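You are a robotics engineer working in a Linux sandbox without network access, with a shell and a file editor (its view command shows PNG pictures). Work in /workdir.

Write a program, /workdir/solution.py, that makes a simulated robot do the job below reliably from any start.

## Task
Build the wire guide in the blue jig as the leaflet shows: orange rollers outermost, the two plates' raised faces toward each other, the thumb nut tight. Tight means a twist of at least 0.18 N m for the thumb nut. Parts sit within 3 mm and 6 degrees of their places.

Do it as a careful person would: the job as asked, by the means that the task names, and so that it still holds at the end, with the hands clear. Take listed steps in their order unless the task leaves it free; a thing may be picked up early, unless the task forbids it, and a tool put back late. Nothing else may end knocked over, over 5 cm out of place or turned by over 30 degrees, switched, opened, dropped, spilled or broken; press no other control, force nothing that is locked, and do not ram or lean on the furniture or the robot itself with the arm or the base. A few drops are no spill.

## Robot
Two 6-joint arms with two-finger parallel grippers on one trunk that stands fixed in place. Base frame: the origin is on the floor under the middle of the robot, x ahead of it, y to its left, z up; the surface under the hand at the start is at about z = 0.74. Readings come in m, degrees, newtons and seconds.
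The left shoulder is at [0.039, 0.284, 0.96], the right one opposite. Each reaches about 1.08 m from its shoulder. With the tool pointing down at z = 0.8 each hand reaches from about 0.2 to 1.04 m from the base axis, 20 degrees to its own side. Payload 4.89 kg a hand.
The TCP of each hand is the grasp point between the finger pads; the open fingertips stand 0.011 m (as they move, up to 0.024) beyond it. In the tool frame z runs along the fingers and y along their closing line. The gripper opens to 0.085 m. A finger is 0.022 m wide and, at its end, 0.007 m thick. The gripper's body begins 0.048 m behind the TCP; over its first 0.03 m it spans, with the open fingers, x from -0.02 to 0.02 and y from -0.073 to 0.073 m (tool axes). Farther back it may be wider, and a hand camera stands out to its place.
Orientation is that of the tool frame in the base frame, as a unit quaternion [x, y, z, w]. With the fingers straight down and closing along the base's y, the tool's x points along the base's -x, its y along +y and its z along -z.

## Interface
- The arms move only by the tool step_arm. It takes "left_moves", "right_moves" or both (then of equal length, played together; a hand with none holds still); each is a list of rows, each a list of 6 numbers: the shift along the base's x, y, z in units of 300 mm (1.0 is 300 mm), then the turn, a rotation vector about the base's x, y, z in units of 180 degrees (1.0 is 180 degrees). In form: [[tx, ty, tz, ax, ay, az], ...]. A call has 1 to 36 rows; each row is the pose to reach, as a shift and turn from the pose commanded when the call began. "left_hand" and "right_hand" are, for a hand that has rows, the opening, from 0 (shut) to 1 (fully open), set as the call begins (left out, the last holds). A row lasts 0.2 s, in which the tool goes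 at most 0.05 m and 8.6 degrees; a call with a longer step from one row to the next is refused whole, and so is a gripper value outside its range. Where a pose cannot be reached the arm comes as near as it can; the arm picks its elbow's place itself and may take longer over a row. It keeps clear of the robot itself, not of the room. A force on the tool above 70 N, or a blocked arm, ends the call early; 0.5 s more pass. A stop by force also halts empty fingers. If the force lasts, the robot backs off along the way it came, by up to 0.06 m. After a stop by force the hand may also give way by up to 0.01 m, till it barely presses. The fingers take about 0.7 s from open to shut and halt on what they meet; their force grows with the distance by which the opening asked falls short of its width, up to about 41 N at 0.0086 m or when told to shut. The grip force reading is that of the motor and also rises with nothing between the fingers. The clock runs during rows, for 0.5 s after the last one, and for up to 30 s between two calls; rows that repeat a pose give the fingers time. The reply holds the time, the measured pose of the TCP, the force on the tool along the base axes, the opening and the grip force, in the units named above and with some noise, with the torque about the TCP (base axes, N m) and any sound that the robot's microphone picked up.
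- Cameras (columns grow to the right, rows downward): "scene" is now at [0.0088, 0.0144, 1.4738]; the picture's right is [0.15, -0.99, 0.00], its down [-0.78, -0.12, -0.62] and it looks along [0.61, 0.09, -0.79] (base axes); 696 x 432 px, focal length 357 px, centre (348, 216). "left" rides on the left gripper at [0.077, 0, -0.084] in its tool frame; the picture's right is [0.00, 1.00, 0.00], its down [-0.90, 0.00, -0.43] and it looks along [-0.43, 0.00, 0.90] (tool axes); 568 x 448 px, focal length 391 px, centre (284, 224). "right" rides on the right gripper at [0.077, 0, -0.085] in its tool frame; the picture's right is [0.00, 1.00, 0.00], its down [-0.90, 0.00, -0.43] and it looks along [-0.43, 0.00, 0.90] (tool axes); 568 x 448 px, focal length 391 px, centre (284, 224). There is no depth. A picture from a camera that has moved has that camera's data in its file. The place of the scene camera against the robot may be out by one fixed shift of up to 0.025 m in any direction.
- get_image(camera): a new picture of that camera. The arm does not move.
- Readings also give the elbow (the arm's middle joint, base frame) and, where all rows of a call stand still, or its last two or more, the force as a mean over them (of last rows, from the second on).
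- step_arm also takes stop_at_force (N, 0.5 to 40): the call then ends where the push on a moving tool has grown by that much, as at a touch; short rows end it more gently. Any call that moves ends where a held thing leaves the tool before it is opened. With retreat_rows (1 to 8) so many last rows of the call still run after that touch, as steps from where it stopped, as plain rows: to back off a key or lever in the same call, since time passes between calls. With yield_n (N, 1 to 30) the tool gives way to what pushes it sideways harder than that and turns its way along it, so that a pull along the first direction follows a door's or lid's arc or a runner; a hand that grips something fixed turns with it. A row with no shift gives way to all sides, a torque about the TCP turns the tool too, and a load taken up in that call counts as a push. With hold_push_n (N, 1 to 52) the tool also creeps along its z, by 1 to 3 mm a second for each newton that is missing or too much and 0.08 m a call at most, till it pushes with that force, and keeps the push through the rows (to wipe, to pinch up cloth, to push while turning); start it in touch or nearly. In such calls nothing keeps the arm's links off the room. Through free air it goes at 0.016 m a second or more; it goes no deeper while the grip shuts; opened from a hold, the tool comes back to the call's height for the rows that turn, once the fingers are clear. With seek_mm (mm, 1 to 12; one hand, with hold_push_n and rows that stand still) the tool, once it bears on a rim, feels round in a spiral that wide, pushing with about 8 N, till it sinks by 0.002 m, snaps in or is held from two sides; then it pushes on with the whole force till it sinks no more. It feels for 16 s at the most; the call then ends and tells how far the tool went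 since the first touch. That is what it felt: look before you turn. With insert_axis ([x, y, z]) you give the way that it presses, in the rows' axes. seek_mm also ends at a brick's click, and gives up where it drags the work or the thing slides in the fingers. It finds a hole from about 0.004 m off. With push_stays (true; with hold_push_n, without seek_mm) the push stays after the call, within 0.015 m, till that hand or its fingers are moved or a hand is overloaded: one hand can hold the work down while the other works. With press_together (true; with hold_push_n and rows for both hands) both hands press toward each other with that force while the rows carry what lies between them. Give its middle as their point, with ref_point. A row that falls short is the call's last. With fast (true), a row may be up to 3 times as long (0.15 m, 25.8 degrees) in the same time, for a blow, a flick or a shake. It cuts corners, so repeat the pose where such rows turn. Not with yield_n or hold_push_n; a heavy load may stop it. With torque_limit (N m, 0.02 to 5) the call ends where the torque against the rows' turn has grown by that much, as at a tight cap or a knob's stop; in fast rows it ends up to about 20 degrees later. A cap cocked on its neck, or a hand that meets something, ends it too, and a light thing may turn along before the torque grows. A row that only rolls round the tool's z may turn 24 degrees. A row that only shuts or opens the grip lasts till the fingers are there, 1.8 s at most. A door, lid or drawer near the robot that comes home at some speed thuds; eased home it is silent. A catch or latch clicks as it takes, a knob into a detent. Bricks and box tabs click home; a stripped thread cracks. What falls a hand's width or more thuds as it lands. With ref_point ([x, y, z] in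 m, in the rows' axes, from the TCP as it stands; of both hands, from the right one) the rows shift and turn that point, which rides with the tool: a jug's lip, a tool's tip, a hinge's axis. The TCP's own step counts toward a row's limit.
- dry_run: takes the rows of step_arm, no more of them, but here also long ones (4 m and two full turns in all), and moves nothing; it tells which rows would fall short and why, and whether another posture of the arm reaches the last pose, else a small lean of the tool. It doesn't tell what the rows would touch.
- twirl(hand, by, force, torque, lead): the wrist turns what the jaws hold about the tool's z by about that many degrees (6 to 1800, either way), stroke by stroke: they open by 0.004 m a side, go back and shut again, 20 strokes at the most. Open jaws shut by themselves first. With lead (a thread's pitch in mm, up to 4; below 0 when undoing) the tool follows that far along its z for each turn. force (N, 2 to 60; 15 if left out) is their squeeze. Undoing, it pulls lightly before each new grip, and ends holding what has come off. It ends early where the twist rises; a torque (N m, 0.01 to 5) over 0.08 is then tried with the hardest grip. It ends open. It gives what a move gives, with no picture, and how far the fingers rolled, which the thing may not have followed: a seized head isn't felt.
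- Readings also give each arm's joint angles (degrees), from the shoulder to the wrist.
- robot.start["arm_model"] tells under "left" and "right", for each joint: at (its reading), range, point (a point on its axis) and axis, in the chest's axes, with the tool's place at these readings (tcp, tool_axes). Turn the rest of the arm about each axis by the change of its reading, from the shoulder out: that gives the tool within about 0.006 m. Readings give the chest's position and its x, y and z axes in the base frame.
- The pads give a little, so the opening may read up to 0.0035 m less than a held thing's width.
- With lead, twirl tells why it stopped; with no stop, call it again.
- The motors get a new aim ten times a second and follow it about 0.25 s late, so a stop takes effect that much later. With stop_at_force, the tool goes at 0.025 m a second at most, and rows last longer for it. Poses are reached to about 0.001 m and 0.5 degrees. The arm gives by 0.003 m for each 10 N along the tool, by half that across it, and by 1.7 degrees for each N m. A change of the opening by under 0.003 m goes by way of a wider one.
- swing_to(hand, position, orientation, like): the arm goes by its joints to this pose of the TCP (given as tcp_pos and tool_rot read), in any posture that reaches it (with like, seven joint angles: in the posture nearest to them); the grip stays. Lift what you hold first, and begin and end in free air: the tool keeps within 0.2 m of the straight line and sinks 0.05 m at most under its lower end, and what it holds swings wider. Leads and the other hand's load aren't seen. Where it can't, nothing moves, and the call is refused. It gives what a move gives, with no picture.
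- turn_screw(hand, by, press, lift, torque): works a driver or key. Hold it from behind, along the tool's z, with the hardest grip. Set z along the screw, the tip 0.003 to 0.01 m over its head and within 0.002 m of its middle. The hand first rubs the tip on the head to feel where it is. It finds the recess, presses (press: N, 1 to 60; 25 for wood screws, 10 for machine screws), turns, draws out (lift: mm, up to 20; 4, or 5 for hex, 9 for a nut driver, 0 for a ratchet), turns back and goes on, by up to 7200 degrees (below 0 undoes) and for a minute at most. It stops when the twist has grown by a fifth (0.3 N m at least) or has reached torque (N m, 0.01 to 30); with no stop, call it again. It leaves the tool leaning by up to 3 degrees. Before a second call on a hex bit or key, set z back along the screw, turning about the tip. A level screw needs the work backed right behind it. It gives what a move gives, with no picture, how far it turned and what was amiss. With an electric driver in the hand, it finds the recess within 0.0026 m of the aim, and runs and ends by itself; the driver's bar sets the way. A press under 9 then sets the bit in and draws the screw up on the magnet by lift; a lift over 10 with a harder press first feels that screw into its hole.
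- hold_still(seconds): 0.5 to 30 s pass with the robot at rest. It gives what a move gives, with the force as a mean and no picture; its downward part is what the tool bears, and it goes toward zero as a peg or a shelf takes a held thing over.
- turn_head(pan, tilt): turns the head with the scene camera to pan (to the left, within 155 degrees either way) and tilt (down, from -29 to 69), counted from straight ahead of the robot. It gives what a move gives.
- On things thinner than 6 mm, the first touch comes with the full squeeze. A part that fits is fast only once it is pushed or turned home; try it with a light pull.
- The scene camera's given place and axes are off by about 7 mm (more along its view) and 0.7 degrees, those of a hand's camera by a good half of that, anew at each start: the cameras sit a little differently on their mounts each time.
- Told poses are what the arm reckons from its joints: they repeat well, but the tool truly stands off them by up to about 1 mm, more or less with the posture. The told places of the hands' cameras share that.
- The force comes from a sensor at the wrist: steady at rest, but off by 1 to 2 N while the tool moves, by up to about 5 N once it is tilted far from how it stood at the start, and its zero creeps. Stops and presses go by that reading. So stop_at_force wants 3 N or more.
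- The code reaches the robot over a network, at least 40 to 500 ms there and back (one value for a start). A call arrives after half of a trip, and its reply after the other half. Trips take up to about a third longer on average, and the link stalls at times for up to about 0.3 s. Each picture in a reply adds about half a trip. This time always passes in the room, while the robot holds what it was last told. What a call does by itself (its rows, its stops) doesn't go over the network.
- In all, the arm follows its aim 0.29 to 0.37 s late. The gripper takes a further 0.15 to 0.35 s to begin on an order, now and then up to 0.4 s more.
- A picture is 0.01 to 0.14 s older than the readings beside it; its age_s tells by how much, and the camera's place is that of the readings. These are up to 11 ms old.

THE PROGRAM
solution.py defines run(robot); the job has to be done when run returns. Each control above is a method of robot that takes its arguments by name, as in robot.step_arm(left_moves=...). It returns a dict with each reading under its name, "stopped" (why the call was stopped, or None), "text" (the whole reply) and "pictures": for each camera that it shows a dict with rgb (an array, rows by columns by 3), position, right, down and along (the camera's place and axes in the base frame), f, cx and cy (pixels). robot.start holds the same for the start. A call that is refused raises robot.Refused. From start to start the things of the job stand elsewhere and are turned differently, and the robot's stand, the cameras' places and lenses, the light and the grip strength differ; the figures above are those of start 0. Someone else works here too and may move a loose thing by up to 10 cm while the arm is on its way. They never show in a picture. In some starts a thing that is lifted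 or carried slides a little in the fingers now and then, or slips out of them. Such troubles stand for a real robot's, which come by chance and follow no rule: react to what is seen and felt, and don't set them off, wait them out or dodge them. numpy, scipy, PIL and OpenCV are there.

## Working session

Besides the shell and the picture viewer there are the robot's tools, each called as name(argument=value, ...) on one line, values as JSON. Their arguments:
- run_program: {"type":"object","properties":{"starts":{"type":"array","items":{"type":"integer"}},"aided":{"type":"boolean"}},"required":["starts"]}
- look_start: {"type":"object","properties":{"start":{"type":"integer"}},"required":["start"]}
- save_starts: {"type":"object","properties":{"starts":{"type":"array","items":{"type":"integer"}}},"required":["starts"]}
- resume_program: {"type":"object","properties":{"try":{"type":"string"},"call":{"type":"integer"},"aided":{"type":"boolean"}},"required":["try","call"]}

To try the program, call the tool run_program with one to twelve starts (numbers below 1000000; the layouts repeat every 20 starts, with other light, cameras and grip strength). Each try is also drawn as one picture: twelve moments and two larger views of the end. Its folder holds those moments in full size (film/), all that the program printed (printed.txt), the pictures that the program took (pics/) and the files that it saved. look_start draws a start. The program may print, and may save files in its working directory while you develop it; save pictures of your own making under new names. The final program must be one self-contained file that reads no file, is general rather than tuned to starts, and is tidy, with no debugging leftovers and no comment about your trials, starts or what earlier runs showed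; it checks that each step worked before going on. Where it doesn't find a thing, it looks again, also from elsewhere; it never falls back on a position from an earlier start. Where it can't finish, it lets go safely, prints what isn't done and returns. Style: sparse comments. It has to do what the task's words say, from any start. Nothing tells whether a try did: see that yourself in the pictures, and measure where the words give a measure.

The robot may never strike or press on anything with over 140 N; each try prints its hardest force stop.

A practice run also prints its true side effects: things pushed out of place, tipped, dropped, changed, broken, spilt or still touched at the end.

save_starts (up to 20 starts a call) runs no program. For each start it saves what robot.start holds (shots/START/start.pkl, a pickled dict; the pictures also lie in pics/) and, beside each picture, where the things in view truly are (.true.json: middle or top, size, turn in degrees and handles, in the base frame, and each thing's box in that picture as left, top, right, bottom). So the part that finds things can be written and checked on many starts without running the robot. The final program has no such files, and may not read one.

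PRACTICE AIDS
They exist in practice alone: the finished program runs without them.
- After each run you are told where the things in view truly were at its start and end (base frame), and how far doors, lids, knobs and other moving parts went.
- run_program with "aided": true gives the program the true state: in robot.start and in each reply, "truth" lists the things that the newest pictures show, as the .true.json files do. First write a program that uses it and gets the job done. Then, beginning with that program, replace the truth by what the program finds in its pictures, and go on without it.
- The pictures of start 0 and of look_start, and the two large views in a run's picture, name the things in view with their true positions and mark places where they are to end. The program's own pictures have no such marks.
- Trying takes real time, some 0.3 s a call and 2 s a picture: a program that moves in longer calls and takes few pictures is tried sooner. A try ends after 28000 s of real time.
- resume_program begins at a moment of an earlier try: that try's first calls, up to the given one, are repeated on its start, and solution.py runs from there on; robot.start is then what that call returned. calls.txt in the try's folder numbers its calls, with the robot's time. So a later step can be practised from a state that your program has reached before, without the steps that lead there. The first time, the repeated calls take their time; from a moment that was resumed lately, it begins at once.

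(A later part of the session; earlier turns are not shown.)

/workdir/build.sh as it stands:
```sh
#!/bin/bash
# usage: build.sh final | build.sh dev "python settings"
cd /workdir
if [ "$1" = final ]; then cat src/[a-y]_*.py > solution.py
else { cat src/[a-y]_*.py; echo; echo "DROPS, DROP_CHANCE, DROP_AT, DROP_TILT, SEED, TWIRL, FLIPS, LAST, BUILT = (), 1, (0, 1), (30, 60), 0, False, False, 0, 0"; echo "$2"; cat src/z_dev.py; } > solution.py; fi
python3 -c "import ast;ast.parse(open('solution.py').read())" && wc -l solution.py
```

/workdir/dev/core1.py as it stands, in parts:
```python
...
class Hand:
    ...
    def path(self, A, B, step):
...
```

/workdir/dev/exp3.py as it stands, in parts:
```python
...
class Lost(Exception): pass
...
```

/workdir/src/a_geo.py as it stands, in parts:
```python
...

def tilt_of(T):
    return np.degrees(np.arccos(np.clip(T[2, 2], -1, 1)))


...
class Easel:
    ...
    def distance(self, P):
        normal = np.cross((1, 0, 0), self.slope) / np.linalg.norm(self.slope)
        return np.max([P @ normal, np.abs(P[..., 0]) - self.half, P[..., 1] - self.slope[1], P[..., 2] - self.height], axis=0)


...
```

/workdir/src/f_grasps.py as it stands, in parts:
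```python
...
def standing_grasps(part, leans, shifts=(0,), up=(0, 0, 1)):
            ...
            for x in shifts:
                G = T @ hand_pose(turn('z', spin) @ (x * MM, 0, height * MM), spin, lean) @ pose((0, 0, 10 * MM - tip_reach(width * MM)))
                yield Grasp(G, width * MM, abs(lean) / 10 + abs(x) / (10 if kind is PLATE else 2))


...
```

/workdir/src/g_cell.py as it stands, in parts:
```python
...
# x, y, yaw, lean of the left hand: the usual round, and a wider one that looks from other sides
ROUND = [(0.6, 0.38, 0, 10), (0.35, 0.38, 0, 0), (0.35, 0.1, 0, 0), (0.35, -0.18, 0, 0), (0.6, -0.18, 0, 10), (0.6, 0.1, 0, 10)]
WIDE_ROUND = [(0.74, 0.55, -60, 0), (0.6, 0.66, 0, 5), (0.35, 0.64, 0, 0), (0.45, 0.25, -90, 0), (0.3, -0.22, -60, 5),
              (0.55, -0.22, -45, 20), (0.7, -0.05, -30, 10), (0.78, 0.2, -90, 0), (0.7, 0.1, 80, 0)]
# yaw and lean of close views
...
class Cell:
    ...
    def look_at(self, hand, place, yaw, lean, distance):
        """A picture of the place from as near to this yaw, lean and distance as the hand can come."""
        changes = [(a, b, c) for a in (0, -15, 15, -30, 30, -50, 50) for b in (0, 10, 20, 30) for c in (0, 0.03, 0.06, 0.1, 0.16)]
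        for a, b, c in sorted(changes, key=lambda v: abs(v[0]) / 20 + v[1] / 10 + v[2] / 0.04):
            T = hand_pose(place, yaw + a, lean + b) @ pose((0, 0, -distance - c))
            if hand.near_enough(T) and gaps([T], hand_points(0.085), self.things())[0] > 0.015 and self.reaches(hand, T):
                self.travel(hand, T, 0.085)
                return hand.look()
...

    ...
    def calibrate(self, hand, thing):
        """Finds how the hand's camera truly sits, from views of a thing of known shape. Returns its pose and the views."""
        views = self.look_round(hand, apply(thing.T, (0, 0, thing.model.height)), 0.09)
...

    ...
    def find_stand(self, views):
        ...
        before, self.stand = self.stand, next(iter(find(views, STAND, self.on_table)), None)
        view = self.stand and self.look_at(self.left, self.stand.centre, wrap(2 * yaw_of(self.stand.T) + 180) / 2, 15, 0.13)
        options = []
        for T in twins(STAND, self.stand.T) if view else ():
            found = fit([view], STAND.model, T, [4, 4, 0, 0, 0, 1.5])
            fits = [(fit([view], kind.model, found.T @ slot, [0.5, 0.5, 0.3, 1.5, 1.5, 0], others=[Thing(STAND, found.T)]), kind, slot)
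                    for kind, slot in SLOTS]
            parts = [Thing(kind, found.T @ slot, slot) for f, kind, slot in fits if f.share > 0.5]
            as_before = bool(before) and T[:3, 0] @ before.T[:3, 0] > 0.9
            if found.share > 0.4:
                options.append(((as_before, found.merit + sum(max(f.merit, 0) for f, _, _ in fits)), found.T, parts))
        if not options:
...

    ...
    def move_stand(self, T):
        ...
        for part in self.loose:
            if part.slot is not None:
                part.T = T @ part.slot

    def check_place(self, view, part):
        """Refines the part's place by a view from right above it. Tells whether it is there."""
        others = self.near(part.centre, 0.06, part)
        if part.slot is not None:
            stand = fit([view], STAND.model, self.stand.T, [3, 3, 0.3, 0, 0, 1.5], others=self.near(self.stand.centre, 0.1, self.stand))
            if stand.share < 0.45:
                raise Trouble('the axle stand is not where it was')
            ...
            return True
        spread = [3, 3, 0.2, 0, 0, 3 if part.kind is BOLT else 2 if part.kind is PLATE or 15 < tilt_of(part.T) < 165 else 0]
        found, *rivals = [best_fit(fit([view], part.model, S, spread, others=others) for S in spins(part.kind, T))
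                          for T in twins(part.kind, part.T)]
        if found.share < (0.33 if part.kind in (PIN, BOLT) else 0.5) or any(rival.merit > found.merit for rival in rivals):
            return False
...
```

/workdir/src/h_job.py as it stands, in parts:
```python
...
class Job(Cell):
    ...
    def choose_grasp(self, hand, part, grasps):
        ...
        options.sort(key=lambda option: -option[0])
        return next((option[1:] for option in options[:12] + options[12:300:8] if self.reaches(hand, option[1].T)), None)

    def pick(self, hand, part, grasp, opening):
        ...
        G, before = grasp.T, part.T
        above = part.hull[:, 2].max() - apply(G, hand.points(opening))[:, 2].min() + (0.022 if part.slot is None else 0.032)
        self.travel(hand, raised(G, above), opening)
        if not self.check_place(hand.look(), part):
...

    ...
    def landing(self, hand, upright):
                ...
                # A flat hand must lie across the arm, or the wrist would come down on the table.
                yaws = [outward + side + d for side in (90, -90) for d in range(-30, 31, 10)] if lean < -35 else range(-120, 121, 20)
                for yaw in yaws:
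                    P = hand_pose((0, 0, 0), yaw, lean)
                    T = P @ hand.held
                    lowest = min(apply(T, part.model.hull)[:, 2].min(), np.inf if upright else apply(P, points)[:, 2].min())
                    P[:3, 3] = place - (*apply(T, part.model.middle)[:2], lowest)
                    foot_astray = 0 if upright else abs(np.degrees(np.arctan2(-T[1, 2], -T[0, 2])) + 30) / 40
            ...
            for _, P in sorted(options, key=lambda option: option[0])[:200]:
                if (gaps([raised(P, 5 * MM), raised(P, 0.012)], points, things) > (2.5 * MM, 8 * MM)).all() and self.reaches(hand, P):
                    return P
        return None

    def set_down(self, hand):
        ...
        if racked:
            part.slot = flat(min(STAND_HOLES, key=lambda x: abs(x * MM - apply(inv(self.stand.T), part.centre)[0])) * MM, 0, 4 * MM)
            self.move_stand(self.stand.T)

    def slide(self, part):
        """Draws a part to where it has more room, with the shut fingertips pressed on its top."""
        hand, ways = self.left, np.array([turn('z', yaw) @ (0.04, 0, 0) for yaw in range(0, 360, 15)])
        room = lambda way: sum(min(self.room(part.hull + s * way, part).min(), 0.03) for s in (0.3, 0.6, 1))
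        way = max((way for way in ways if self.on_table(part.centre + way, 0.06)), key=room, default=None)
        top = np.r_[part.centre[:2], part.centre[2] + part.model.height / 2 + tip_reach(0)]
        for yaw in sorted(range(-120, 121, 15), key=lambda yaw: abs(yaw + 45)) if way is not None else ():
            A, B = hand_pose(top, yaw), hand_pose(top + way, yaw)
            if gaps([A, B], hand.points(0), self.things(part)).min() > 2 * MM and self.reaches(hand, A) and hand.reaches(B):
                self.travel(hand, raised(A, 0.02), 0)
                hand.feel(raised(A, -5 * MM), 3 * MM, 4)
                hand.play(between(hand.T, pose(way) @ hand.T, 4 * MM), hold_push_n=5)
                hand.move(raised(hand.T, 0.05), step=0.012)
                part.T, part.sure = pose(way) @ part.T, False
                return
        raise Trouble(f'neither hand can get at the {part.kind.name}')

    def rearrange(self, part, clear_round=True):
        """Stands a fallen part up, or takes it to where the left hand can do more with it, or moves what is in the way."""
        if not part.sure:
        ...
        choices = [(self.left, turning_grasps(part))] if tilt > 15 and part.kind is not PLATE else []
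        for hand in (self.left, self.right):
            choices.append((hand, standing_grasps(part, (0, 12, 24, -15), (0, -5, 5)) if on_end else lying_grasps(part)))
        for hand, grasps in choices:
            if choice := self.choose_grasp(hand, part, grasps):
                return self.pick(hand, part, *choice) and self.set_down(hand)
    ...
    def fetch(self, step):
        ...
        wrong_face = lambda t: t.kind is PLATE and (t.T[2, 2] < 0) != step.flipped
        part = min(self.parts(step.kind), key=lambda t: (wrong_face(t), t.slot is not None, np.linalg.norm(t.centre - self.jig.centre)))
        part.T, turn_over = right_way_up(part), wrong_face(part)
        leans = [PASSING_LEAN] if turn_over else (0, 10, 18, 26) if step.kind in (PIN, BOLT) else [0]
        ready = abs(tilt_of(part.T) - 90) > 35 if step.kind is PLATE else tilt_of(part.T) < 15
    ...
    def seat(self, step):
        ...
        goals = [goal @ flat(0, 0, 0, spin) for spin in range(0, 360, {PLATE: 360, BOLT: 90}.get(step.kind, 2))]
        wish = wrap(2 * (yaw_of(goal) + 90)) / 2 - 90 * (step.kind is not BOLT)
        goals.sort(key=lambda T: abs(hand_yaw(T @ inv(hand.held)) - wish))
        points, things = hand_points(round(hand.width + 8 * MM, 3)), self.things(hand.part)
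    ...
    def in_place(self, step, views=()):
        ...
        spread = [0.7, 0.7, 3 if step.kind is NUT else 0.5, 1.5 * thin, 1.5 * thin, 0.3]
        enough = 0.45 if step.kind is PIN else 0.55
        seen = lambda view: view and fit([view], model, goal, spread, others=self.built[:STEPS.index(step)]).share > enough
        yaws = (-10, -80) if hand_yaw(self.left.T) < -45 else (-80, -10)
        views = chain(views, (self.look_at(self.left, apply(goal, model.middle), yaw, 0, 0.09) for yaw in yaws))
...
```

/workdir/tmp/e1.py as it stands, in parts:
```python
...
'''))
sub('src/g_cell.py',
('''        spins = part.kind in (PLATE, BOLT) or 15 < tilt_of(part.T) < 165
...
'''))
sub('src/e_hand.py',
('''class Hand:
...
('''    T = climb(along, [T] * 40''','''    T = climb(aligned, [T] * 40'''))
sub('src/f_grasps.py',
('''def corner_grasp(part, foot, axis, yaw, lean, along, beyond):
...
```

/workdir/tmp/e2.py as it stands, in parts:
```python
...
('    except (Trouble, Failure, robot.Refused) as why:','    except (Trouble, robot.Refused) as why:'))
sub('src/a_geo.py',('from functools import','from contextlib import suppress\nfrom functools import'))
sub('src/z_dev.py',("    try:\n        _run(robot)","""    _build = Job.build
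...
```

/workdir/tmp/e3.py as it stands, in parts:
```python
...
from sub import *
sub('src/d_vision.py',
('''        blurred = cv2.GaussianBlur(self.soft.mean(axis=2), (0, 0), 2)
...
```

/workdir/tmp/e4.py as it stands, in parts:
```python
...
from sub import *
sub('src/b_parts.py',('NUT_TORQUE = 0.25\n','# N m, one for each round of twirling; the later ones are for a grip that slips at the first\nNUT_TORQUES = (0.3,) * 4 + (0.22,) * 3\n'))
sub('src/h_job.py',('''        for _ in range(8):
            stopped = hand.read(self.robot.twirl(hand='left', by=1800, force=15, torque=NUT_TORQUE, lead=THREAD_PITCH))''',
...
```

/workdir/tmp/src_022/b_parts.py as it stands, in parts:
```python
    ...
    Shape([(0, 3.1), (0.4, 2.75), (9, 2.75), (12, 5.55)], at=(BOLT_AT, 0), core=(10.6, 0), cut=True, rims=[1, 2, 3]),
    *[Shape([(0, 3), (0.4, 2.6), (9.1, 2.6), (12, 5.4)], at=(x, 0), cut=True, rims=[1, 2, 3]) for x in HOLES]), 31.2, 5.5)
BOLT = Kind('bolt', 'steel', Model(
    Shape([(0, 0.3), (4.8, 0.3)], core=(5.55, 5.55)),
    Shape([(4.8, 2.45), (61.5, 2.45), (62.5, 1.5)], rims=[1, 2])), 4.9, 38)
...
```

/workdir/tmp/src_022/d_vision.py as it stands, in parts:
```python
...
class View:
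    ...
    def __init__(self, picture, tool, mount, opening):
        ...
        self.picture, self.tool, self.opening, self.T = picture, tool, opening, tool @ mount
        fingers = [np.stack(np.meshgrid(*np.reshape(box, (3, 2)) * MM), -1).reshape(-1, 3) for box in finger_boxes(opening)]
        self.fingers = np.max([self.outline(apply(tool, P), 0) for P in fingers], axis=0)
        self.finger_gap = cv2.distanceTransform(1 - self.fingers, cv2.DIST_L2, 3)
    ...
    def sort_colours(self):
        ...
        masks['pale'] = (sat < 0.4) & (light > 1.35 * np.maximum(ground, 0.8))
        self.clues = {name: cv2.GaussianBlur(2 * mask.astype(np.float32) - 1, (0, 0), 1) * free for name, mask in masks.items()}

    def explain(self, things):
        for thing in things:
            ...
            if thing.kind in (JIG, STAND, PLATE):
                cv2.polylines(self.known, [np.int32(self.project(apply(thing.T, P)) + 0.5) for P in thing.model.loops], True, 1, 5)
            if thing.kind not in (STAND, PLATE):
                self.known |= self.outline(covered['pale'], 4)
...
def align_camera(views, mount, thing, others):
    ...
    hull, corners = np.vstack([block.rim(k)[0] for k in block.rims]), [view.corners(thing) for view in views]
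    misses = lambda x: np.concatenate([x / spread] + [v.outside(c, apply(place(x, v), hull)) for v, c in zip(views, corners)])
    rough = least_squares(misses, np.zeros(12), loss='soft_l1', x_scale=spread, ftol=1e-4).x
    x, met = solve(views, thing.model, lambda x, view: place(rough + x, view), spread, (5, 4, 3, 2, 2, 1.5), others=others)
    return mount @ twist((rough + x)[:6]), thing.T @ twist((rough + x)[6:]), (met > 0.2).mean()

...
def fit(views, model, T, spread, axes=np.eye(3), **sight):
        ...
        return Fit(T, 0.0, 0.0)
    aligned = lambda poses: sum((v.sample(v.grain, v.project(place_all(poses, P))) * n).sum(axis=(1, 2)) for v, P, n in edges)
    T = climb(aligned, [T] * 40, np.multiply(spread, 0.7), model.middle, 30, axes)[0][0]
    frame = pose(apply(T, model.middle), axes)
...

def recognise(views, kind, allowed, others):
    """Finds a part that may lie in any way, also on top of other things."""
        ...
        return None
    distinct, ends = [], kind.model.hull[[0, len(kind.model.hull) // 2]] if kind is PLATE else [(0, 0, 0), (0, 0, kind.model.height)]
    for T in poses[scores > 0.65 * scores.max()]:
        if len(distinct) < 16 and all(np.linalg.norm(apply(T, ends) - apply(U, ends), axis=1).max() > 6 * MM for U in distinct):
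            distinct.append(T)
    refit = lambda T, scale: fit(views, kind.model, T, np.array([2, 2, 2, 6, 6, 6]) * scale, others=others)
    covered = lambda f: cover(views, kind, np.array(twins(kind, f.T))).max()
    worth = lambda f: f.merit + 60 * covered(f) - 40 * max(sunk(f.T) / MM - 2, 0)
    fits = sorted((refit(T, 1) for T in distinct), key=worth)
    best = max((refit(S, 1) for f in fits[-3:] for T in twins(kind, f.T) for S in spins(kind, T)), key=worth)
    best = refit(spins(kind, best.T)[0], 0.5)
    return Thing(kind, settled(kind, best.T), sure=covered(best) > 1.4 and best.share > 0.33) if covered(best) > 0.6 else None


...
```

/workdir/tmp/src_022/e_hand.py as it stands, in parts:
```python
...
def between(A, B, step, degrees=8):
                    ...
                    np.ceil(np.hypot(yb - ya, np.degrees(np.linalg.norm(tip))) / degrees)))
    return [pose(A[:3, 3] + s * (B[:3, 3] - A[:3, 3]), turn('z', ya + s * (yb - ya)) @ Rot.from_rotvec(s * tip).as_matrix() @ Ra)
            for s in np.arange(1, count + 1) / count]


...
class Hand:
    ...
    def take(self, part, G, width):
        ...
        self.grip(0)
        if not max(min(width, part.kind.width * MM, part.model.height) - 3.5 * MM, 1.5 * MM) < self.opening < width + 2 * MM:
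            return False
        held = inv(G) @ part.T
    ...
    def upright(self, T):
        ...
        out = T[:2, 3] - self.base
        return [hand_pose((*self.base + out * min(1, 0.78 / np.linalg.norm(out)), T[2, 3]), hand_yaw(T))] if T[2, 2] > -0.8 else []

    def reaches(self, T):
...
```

```bash
cd /workdir && python3 - <<'P'
import sys; sys.path.insert(0,'dev')
from sub import *
sub('src/a_geo.py',
("""        return np.max([P @ normal, np.abs(P[..., 0]) - self.half, P[..., 1] - self.slope[1], P[..., 2] - self.height], axis=0)
""","""        x, y, z = np.moveaxis(P, -1, 0)
        return np.max([P @ normal, np.abs(x) - self.half, y - self.slope[1], z - self.height], axis=0)
"""))
sub('src/b_parts.py',
("""    *[Shape([(0, 3), (0.4, 2.6), (9.1, 2.6), (12, 5.4)], at=(x, 0), cut=True, rims=[1, 2, 3]) for x in HOLES]), 31.2, 5.5)
""","""    *[Shape([(0, 3), (0.4, 2.6), (9.1, 2.6), (12, 5.4)], at=(x, 0), cut=True, rims=[1, 2, 3])
      for x in HOLES]), 31.2, 5.5)
"""))
sub('src/d_vision.py',
("""        fingers = [np.stack(np.meshgrid(*np.reshape(box, (3, 2)) * MM), -1).reshape(-1, 3) for box in finger_boxes(opening)]
""","""        fingers = [np.array(list(product(*np.reshape(box, (3, 2))))) * MM for box in finger_boxes(opening)]
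"""),
("""        self.clues = {name: cv2.GaussianBlur(2 * mask.astype(np.float32) - 1, (0, 0), 1) * free for name, mask in masks.items()}
""","""        self.clues = {name: cv2.GaussianBlur(2 * mask.astype(np.float32) - 1, (0, 0), 1) * free
                      for name, mask in masks.items()}
"""),
("""                cv2.polylines(self.known, [np.int32(self.project(apply(thing.T, P)) + 0.5) for P in thing.model.loops], True, 1, 5)
""","""                loops = [np.int32(self.project(apply(thing.T, P)) + 0.5) for P in thing.model.loops]
                cv2.polylines(self.known, loops, True, 1, 5)
"""),
("""    misses = lambda x: np.concatenate([x / spread] + [v.outside(c, apply(place(x, v), hull)) for v, c in zip(views, corners)])
""","""    misses = lambda x: np.hstack([x / spread] + [v.outside(c, apply(place(x, v), hull)) for v, c in zip(views, corners)])
""".replace("np.hstack([x / spread] + [v.outside(c, apply(place(x, v), hull)) for v, c in zip(views, corners)])",
"np.hstack([x / spread] + [view.outside(pixels, apply(place(x, view), hull))\n                                                 for view, pixels in zip(views, corners)])")),
("""    x, met = solve(views, thing.model, lambda x, view: place(rough + x, view), spread, (5, 4, 3, 2, 2, 1.5), others=others)
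""","""    near_rough = lambda x, view: place(rough + x, view)
    x, met = solve(views, thing.model, near_rough, spread, (5, 4, 3, 2, 2, 1.5), others=others)
"""),
("""    aligned = lambda poses: sum((v.sample(v.grain, v.project(place_all(poses, P))) * n).sum(axis=(1, 2)) for v, P, n in edges)
""","""    aligned = lambda poses: sum((view.sample(view.grain, view.project(place_all(poses, P))) * n).sum(axis=(1, 2))
                                for view, P, n in edges)
"""),
("""    distinct, ends = [], kind.model.hull[[0, len(kind.model.hull) // 2]] if kind is PLATE else [(0, 0, 0), (0, 0, kind.model.height)]
    for T in poses[scores > 0.65 * scores.max()]:
        if len(distinct) < 16 and all(np.linalg.norm(apply(T, ends) - apply(U, ends), axis=1).max() > 6 * MM for U in distinct):
            distinct.append(T)
""",""),
("""    fits = sorted((refit(T, 1) for T in distinct), key=worth)
""","""    fits = sorted((refit(T, 1) for T in distinct(kind, poses[scores > 0.65 * scores.max()])), key=worth)
"""),
("""    return Thing(kind, settled(kind, best.T), sure=covered(best) > 1.4 and best.share > 0.33) if covered(best) > 0.6 else None
""","""    sure = covered(best) > 1.4 and best.share > 0.33
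    return Thing(kind, settled(kind, best.T), sure=sure) if covered(best) > 0.6 else None
"""),
("""def recognise(views, kind, allowed, others):""",
"""def distinct(kind, poses):
    hull, kept = kind.model.hull, []
    ends = hull[[0, len(hull) // 2]] if kind is PLATE else [(0, 0, 0), (0, 0, kind.model.height)]
    for T in poses:
        if all(np.linalg.norm(apply(T, ends) - apply(U, ends), axis=1).max() > 6 * MM for U in kept):
            kept.append(T)
    return kept[:16]


def recognise(views, kind, allowed, others):"""))
sub('src/e_hand.py',
("""    return [pose(A[:3, 3] + s * (B[:3, 3] - A[:3, 3]), turn('z', ya + s * (yb - ya)) @ Rot.from_rotvec(s * tip).as_matrix() @ Ra)
            for s in np.arange(1, count + 1) / count]
""","""    rot = lambda s: turn('z', ya + s * (yb - ya)) @ Rot.from_rotvec(s * tip).as_matrix() @ Ra
    return [pose(A[:3, 3] + s * (B[:3, 3] - A[:3, 3]), rot(s)) for s in np.arange(1, count + 1) / count]
"""),
("""        if not max(min(width, part.kind.width * MM, part.model.height) - 3.5 * MM, 1.5 * MM) < self.opening < width + 2 * MM:
""","""        least = min(width, part.kind.width * MM, part.model.height)
        if not max(least - 3.5 * MM, 1.5 * MM) < self.opening < width + 2 * MM:
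"""),
("""        return [hand_pose((*self.base + out * min(1, 0.78 / np.linalg.norm(out)), T[2, 3]), hand_yaw(T))] if T[2, 2] > -0.8 else []
""","""        x, y = self.base + out * min(1, 0.78 / np.linalg.norm(out))
        return [hand_pose((x, y, T[2, 3]), hand_yaw(T))] if T[2, 2] > -0.8 else []
"""))
sub('src/f_grasps.py',
("""                G = T @ hand_pose(turn('z', spin) @ (x * MM, 0, height * MM), spin, lean) @ pose((0, 0, 10 * MM - tip_reach(width * MM)))
""","""                pads = T @ hand_pose(turn('z', spin) @ (x * MM, 0, height * MM), spin, lean)
                G = pads @ pose((0, 0, 10 * MM - tip_reach(width * MM)))
"""))
sub('src/g_cell.py',
("""ROUND = [(0.6, 0.38, 0, 10), (0.35, 0.38, 0, 0), (0.35, 0.1, 0, 0), (0.35, -0.18, 0, 0), (0.6, -0.18, 0, 10), (0.6, 0.1, 0, 10)]
""","""ROUND = [(0.6, 0.38, 0, 10), (0.35, 0.38, 0, 0), (0.35, 0.1, 0, 0), (0.35, -0.18, 0, 0), (0.6, -0.18, 0, 10),
         (0.6, 0.1, 0, 10)]
"""),
("""        changes = [(a, b, c) for a in (0, -15, 15, -30, 30, -50, 50) for b in (0, 10, 20, 30) for c in (0, 0.03, 0.06, 0.1, 0.16)]
""","""        changes = product((0, -15, 15, -30, 30, -50, 50), (0, 10, 20, 30), (0, 0.03, 0.06, 0.1, 0.16))
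"""),
("""            if hand.near_enough(T) and gaps([T], hand_points(0.085), self.things())[0] > 0.015 and self.reaches(hand, T):
""","""            clear = hand.near_enough(T) and gaps([T], hand_points(0.085), self.things())[0] > 0.015
            if clear and self.reaches(hand, T):
"""),
('''"""Finds how the hand's camera truly sits, from views of a thing of known shape. Returns its pose and the views."""''',
 '''"""Finds how the hand's camera truly sits, by a thing of known shape. Returns the thing's pose and the views."""'''),
("""        view = self.stand and self.look_at(self.left, self.stand.centre, wrap(2 * yaw_of(self.stand.T) + 180) / 2, 15, 0.13)
""","""        view = self.stand and self.look_at(self.left, self.stand.centre, across(self.stand.T), 15, 0.13)
"""),
("""            fits = [(fit([view], kind.model, found.T @ slot, [0.5, 0.5, 0.3, 1.5, 1.5, 0], others=[Thing(STAND, found.T)]), kind, slot)
                    for kind, slot in SLOTS]
            parts = [Thing(kind, found.T @ slot, slot) for f, kind, slot in fits if f.share > 0.5]
""","""            parts = [Thing(kind, found.T @ slot, slot) for kind, slot in SLOTS]
            fits = [fit([view], t.model, t.T, [0.5, 0.5, 0.3, 1.5, 1.5, 0], others=[Thing(STAND, found.T)])
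                    for t in parts]
            parts = [t for t, f in zip(parts, fits) if f.share > 0.5]
"""),
("sum(max(f.merit, 0) for f, _, _ in fits)","sum(max(f.merit, 0) for f in fits)"),
("""        others = self.near(part.centre, 0.06, part)
        if part.slot is not None:
            stand = fit([view], STAND.model, self.stand.T, [3, 3, 0.3, 0, 0, 1.5], others=self.near(self.stand.centre, 0.1, self.stand))
""","""        if part.slot is not None:
            others = self.near(self.stand.centre, 0.1, self.stand)
            stand = fit([view], STAND.model, self.stand.T, [3, 3, 0.3, 0, 0, 1.5], others=others)
"""),
("""        spread = [3, 3, 0.2, 0, 0, 3 if part.kind is BOLT else 2 if part.kind is PLATE or 15 < tilt_of(part.T) < 165 else 0]
""","""        yaw = 3 if part.kind is BOLT else 2 if part.kind is PLATE or 15 < tilt_of(part.T) < 165 else 0
        spread, others = [3, 3, 0.2, 0, 0, yaw], self.near(part.centre, 0.06, part)
"""),
("""or any(rival.merit > found.merit for rival in rivals):""","""or any(f.merit > found.merit for f in rivals):"""))
sub('src/a_geo.py',("""def tilt_of(T):""","""def across(T):
    \"\"\"The direction, away from the robot, that runs across the x axis of T.\"\"\"
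    return wrap(2 * yaw_of(T) + 180) / 2


def tilt_of(T):"""))
sub('src/h_job.py',
("""        return next((option[1:] for option in options[:12] + options[12:300:8] if self.reaches(hand, option[1].T)), None)
""","""        shortlist = options[:12] + options[12:300:8]
        return next(((grasp, opening) for _, grasp, opening in shortlist if self.reaches(hand, grasp.T)), None)
"""),
("""        above = part.hull[:, 2].max() - apply(G, hand.points(opening))[:, 2].min() + (0.022 if part.slot is None else 0.032)
""","""        overlap = part.hull[:, 2].max() - apply(G, hand.points(opening))[:, 2].min()
        above = overlap + (0.022 if part.slot is None else 0.032)
"""),
("""                yaws = [outward + side + d for side in (90, -90) for d in range(-30, 31, 10)] if lean < -35 else range(-120, 121, 20)
                for yaw in yaws:
""","""                sideways = [outward + side + d for side in (90, -90) for d in range(-30, 31, 10)]
                for yaw in sideways if lean < -35 else range(-120, 121, 20):
"""),
("""                    lowest = min(apply(T, part.model.hull)[:, 2].min(), np.inf if upright else apply(P, points)[:, 2].min())
""","""                    lowest = apply(T, part.model.hull)[:, 2].min()
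                    lowest = lowest if upright else min(lowest, apply(P, points)[:, 2].min())
"""),
("""                if (gaps([raised(P, 5 * MM), raised(P, 0.012)], points, things) > (2.5 * MM, 8 * MM)).all() and self.reaches(hand, P):
""","""                low, high = gaps([raised(P, 5 * MM), raised(P, 12 * MM)], points, things)
                if low > 2.5 * MM and high > 8 * MM and self.reaches(hand, P):
"""),
("""            part.slot = flat(min(STAND_HOLES, key=lambda x: abs(x * MM - apply(inv(self.stand.T), part.centre)[0])) * MM, 0, 4 * MM)
""","""            x = apply(inv(self.stand.T), part.centre)[0]
            part.slot = min((slot for _, slot in SLOTS[1:]), key=lambda slot: abs(slot[0, 3] - x))
"""),
('''"""Stands a fallen part up, or takes it to where the left hand can do more with it, or moves what is in the way."""''',
 '''"""Stands a fallen part up, or brings it to where the left hand can work with it, or makes room round it."""'''),
("""        for hand in (self.left, self.right):
            choices.append((hand, standing_grasps(part, (0, 12, 24, -15), (0, -5, 5)) if on_end else lying_grasps(part)))
        for hand, grasps in choices:
""","""        plain = list(standing_grasps(part, (0, 12, 24, -15), (0, -5, 5)) if on_end else lying_grasps(part))
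        for hand, grasps in choices + [(self.left, plain), (self.right, plain)]:
"""),
("""        part = min(self.parts(step.kind), key=lambda t: (wrong_face(t), t.slot is not None, np.linalg.norm(t.centre - self.jig.centre)))
""","""        part = min(self.parts(step.kind),
                   key=lambda t: (wrong_face(t), t.slot is not None, np.linalg.norm(t.centre - self.jig.centre)))
"""),
("""        wish = wrap(2 * (yaw_of(goal) + 90)) / 2 - 90 * (step.kind is not BOLT)
""","""        wish = across(goal) - 90 * (step.kind is not BOLT)
"""),
("""        enough = 0.45 if step.kind is PIN else 0.55
        seen = lambda view: view and fit([view], model, goal, spread, others=self.built[:STEPS.index(step)]).share > enough
""","""        enough, others = 0.45 if step.kind is PIN else 0.55, self.built[:STEPS.index(step)]
        seen = lambda view: view and fit([view], model, goal, spread, others=others).share > enough
"""))
between_defs('src/h_job.py','    def slide(self, part):','    def rearrange(','''    def slide(self, part):
        """Draws a part to where it has more room, with the shut fingertips pressed on its top."""
        hand, things = self.left, self.things(part)
        ways = [turn('z', yaw) @ (0.04, 0, 0) for yaw in range(0, 360, 15)]
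        room = lambda way: sum(min(self.room(part.hull + s * way, part).min(), 0.03) for s in (0.3, 0.6, 1))
        way = max(ways, key=lambda way: (self.on_table(part.centre + way, 0.06), room(way)))
        top = part.centre + (0, 0, part.model.height / 2 + tip_reach(0))
        for yaw in sorted(range(-120, 121, 15), key=lambda yaw: abs(yaw + 45)):
            A, B = hand_pose(top, yaw), hand_pose(top + way, yaw)
            if gaps([A, B], hand.points(0), things).min() > 2 * MM and self.reaches(hand, A) and hand.reaches(B):
                self.travel(hand, raised(A, 0.02), 0)
                hand.feel(raised(A, -5 * MM), 3 * MM, 4)
                hand.play(between(hand.T, pose(way) @ hand.T, 4 * MM), hold_push_n=5)
                hand.move(raised(hand.T, 0.05), step=0.012)
                part.T, part.sure = pose(way) @ part.T, False
                return
        raise Trouble(f'neither hand can get at the {part.kind.name}')

''')
P
awk 'length>120 {print FILENAME":"FNR": "$0}' src/[a-y]_*.py; grep -n "distinct\|across" src/[a-y]_*.py
```

```text
src/a_geo.py:60:def across(T):
src/a_geo.py:61:    """The direction, away from the robot, that runs across the x axis of T."""
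src/b_parts.py:9:# width: across the place where it is gripped; tip: how far above its foot the fingertips end
src/d_vision.py:322:def distinct(kind, poses):
src/d_vision.py:351:    fits = sorted((refit(T, 1) for T in distinct(kind, poses[scores > 0.65 * scores.max()])), key=worth)
src/f_grasps.py:56:    """From above, at any angle to a lying part; best right across it, else from end to end. A steep one by its top."""
src/g_cell.py:55:        """Up, across at the lowest height that clears everything, and down."""
src/g_cell.py:120:        view = self.stand and self.look_at(self.left, self.stand.centre, across(self.stand.T), 15, 0.13)
src/h_job.py:92:                # A flat hand must lie across the arm, or the wrist would come down on the table.
src/h_job.py:202:        """The step's goal, spun so that the fingers hold the part across the jig or wherever they have room."""
src/h_job.py:205:        wish = across(goal) - 90 * (step.kind is not BOLT)
```

```bash
cd /workdir && ./build.sh final && python3 - <<'P'
import ast, builtins, symtable
src=open('solution.py').read()
top=symtable.symtable(src,'s','exec')
defined={s.get_name() for s in top.get_symbols() if s.is_assigned() or s.is_imported() or s.is_namespace()}|set(dir(builtins))
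used=set()
def walk(t):
    for s in t.get_symbols():
        if s.is_global() and s.is_referenced(): used.add(s.get_name())
    for c in t.get_children(): walk(c)
walk(top)
print('undefined',used-defined)
print('unused',defined-used-set(dir(builtins)))
tree=ast.parse(src)
attrs={n.attr for n in ast.walk(tree) if isinstance(n,ast.Attribute)}
print('unused methods',[f.name for c in tree.body if isinstance(c,ast.ClassDef) for f in c.body if isinstance(f,ast.FunctionDef) and f.name not in attrs and f.name!='__init__'])
P
cat dev/rec.sh; ls tmp | head -40; timeout 500 dev/rec.sh 018 2>&1 | tail -15
```

```text
1422 solution.py
undefined set()
unused {'run'}
unused methods []
#!/bin/bash
cd /workdir; export OMP_NUM_THREADS=1 OPENBLAS_NUM_THREADS=1
PART=0 python3 dev/t_rec.py "$@" > tmp/r0.txt & PART=1 python3 dev/t_rec.py "$@" > tmp/r1.txt; wait; sort tmp/r0.txt tmp/r1.txt
a.png
all.txt
b.png
c.png
cal.pkl
e1.py
e2.py
e3.py
e4.py
exp.py
m.png
m2.png
p.py
q.pkl
r0.txt
r1.txt
r4
rec_012.pkl
rec_016.pkl
rec_017.pkl
scenes0.png
scenes12.png
scenes16.png
scenes4.png
scenes8.png
scenesB.png
src_013
src_017
src_022
survey.pkl
t.py
t1.py
t2.py
t3.py
t4.py
Traceback (most recent call last):
  File "/workdir/dev/t_rec.py", line 5, in <module>
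    for i,c in enumerate(pickle.load(open(f'tmp/rec_{sys.argv[1]}.pkl','rb'))):
                                     ~~~~^^^^^^^^^^^^^^^^^^^^^^^^^^^^^^^^^^^
FileNotFoundError: [Errno 2] No such file or directory: 'tmp/rec_018.pkl'
Traceback (most recent call last):
  File "/workdir/dev/t_rec.py", line 5, in <module>
    for i,c in enumerate(pickle.load(open(f'tmp/rec_{sys.argv[1]}.pkl','rb'))):
                                     ~~~~^^^^^^^^^^^^^^^^^^^^^^^^^^^^^^^^^^^
FileNotFoundError: [Errno 2] No such file or directory: 'tmp/rec_018.pkl'
```

```bash
cd /workdir && timeout 560 dev/rec.sh 017 2>&1 | tail -30 | cut -c1-160
```

```text
017_start19#128 axle pin v4: z 0.744 tilt 90 d 1 -> sure True cover 3.9 tilt 90 at 1 err 0.8 (3.6s)
017_start19#146 axle pin v4: z 0.744 tilt 90 d 1 -> sure True cover 3.9 tilt 90 at 2 err 0.7 (3.4s)
017_start19#164 axle pin v4: z 0.744 tilt 90 d 1 -> sure True cover 3.6 tilt 90 at 1 err 0.5 (3.6s)
017_start19#169 axle pin v4: z 0.744 tilt 90 d 0 -> sure True cover 3.9 tilt 90 at 0 err 0.4 (2.1s)
017_start19#20 bolt v4: z 0.744 tilt 94 d 1 -> sure True cover 3.0 tilt 93 at 1 err 1.3 (3.0s)
017_start19#46 bolt v4: z 0.783 tilt 18 d 1 -> sure True cover 2.1 tilt 18 at 1 err 0.6 (4.4s)
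017_start19#72 bolt v4: z 0.763 tilt 94 d 1 -> sure True cover 3.2 tilt 90 at 5 err 5.4 (2.4s)
017_start19#77 bolt v4: z 0.744 tilt 94 d 6 -> sure True cover 3.7 tilt 93 at 5 err 1.2 (2.1s)
017_start19#99 bolt v4: z 0.744 tilt 94 d 2 -> sure True cover 3.9 tilt 93 at 2 err 0.5 (3.1s)
017_start5#113 bolt v4: z 0.744 tilt 94 d 1 -> sure True cover 3.9 tilt 93 at 1 err 0.7 (2.5s)
017_start5#122 rail plate v4: z 0.746 tilt 180 d 1 -> sure True cover 3.9 tilt 180 at 0 err 0.7 (8.4s)
017_start5#126 rail plate v4: z 0.746 tilt 0 d 0 -> sure True cover 3.2 tilt 0 at 0 err 0.4 (8.8s)
017_start5#142 axle pin v4: z 0.764 tilt 91 d 1 -> sure True cover 3.8 tilt 91 at 1 err 1.1 (4.1s)
017_start5#164 axle pin v4: z 0.744 tilt 90 d 1 -> sure True cover 3.8 tilt 90 at 0 err 0.8 (2.9s)
017_start5#169 axle pin v4: z 0.744 tilt 90 d 0 -> sure True cover 4.0 tilt 90 at 1 err 0.7 (2.2s)
017_start5#191 axle pin v4: z 0.744 tilt 90 d 1 -> sure True cover 3.3 tilt 90 at 1 err 0.4 (2.8s)
017_start5#37 bolt v4: z 0.787 tilt 0 d 1 -> sure True cover 3.6 tilt 0 at 1 err 0.6 (4.1s)
017_start5#61 bolt v4: z 0.744 tilt 94 d 2 -> sure True cover 3.8 tilt 93 at 2 err 0.8 (4.7s)
017_start5#65 bolt v4: z 0.744 tilt 94 d 593 (2.1s)
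017_start5#91 bolt v4: z 0.744 tilt 94 d 4 -> sure True cover 3.9 tilt 94 at 4 err 1.8 (2.4s)
017_start8#126 bolt v4: z 0.762 tilt 90 d 2 -> sure True cover 2.8 tilt 91 at 2 err 0.7 (2.7s)
017_start8#145 rail plate v4: z 0.746 tilt 0 d 0 -> sure True cover 3.3 tilt 0 at 0 err 0.1 (8.2s)
017_start8#149 rail plate v4: z 0.746 tilt 180 d 0 -> sure True cover 3.9 tilt 180 at 0 err 0.3 (8.3s)
017_start8#165 axle pin v4: z 0.744 tilt 90 d 14 -> sure True cover 3.8 tilt 90 at 14 err 0.6 (4.0s)
017_start8#170 axle pin v4: z 0.744 tilt 90 d 0 -> sure True cover 3.9 tilt 90 at 0 err 0.3 (2.0s)
017_start8#188 axle pin v4: z 0.764 tilt 90 d 2 -> sure True cover 3.9 tilt 91 at 3 err 0.6 (3.9s)
017_start8#20 bolt v4: z 0.763 tilt 94 d 6 -> sure True cover 2.8 tilt 94 at 6 err 1.2 (2.3s)
017_start8#210 axle pin v4: z 0.753 tilt 115 d 3 -> sure True cover 3.9 tilt 116 at 3 err 0.8 (2.8s)
017_start8#25 bolt v4: z 0.763 tilt 94 d 1 -> sure True cover 2.8 tilt 94 at 1 err 1.2 (2.4s)
017_start8#35 bolt v4: z 0.744 tilt 94 d 4 -> sure True cover 3.8 tilt 94 at 4 err 1.2 (1.5s)
```

```bash
cd /workdir && ./build.sh final && cp solution.py tmp/final_a.py && cp -r src tmp/src_025 && grep -c "truth\|pickle\|open(" solution.py; ls shots | sort -n | tr '\n' ' '
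```

```text
1422 solution.py
0
0 1 2 3 4 5 6 7 8 9 10 11 12 13 14 15 16 17 18 19 
```

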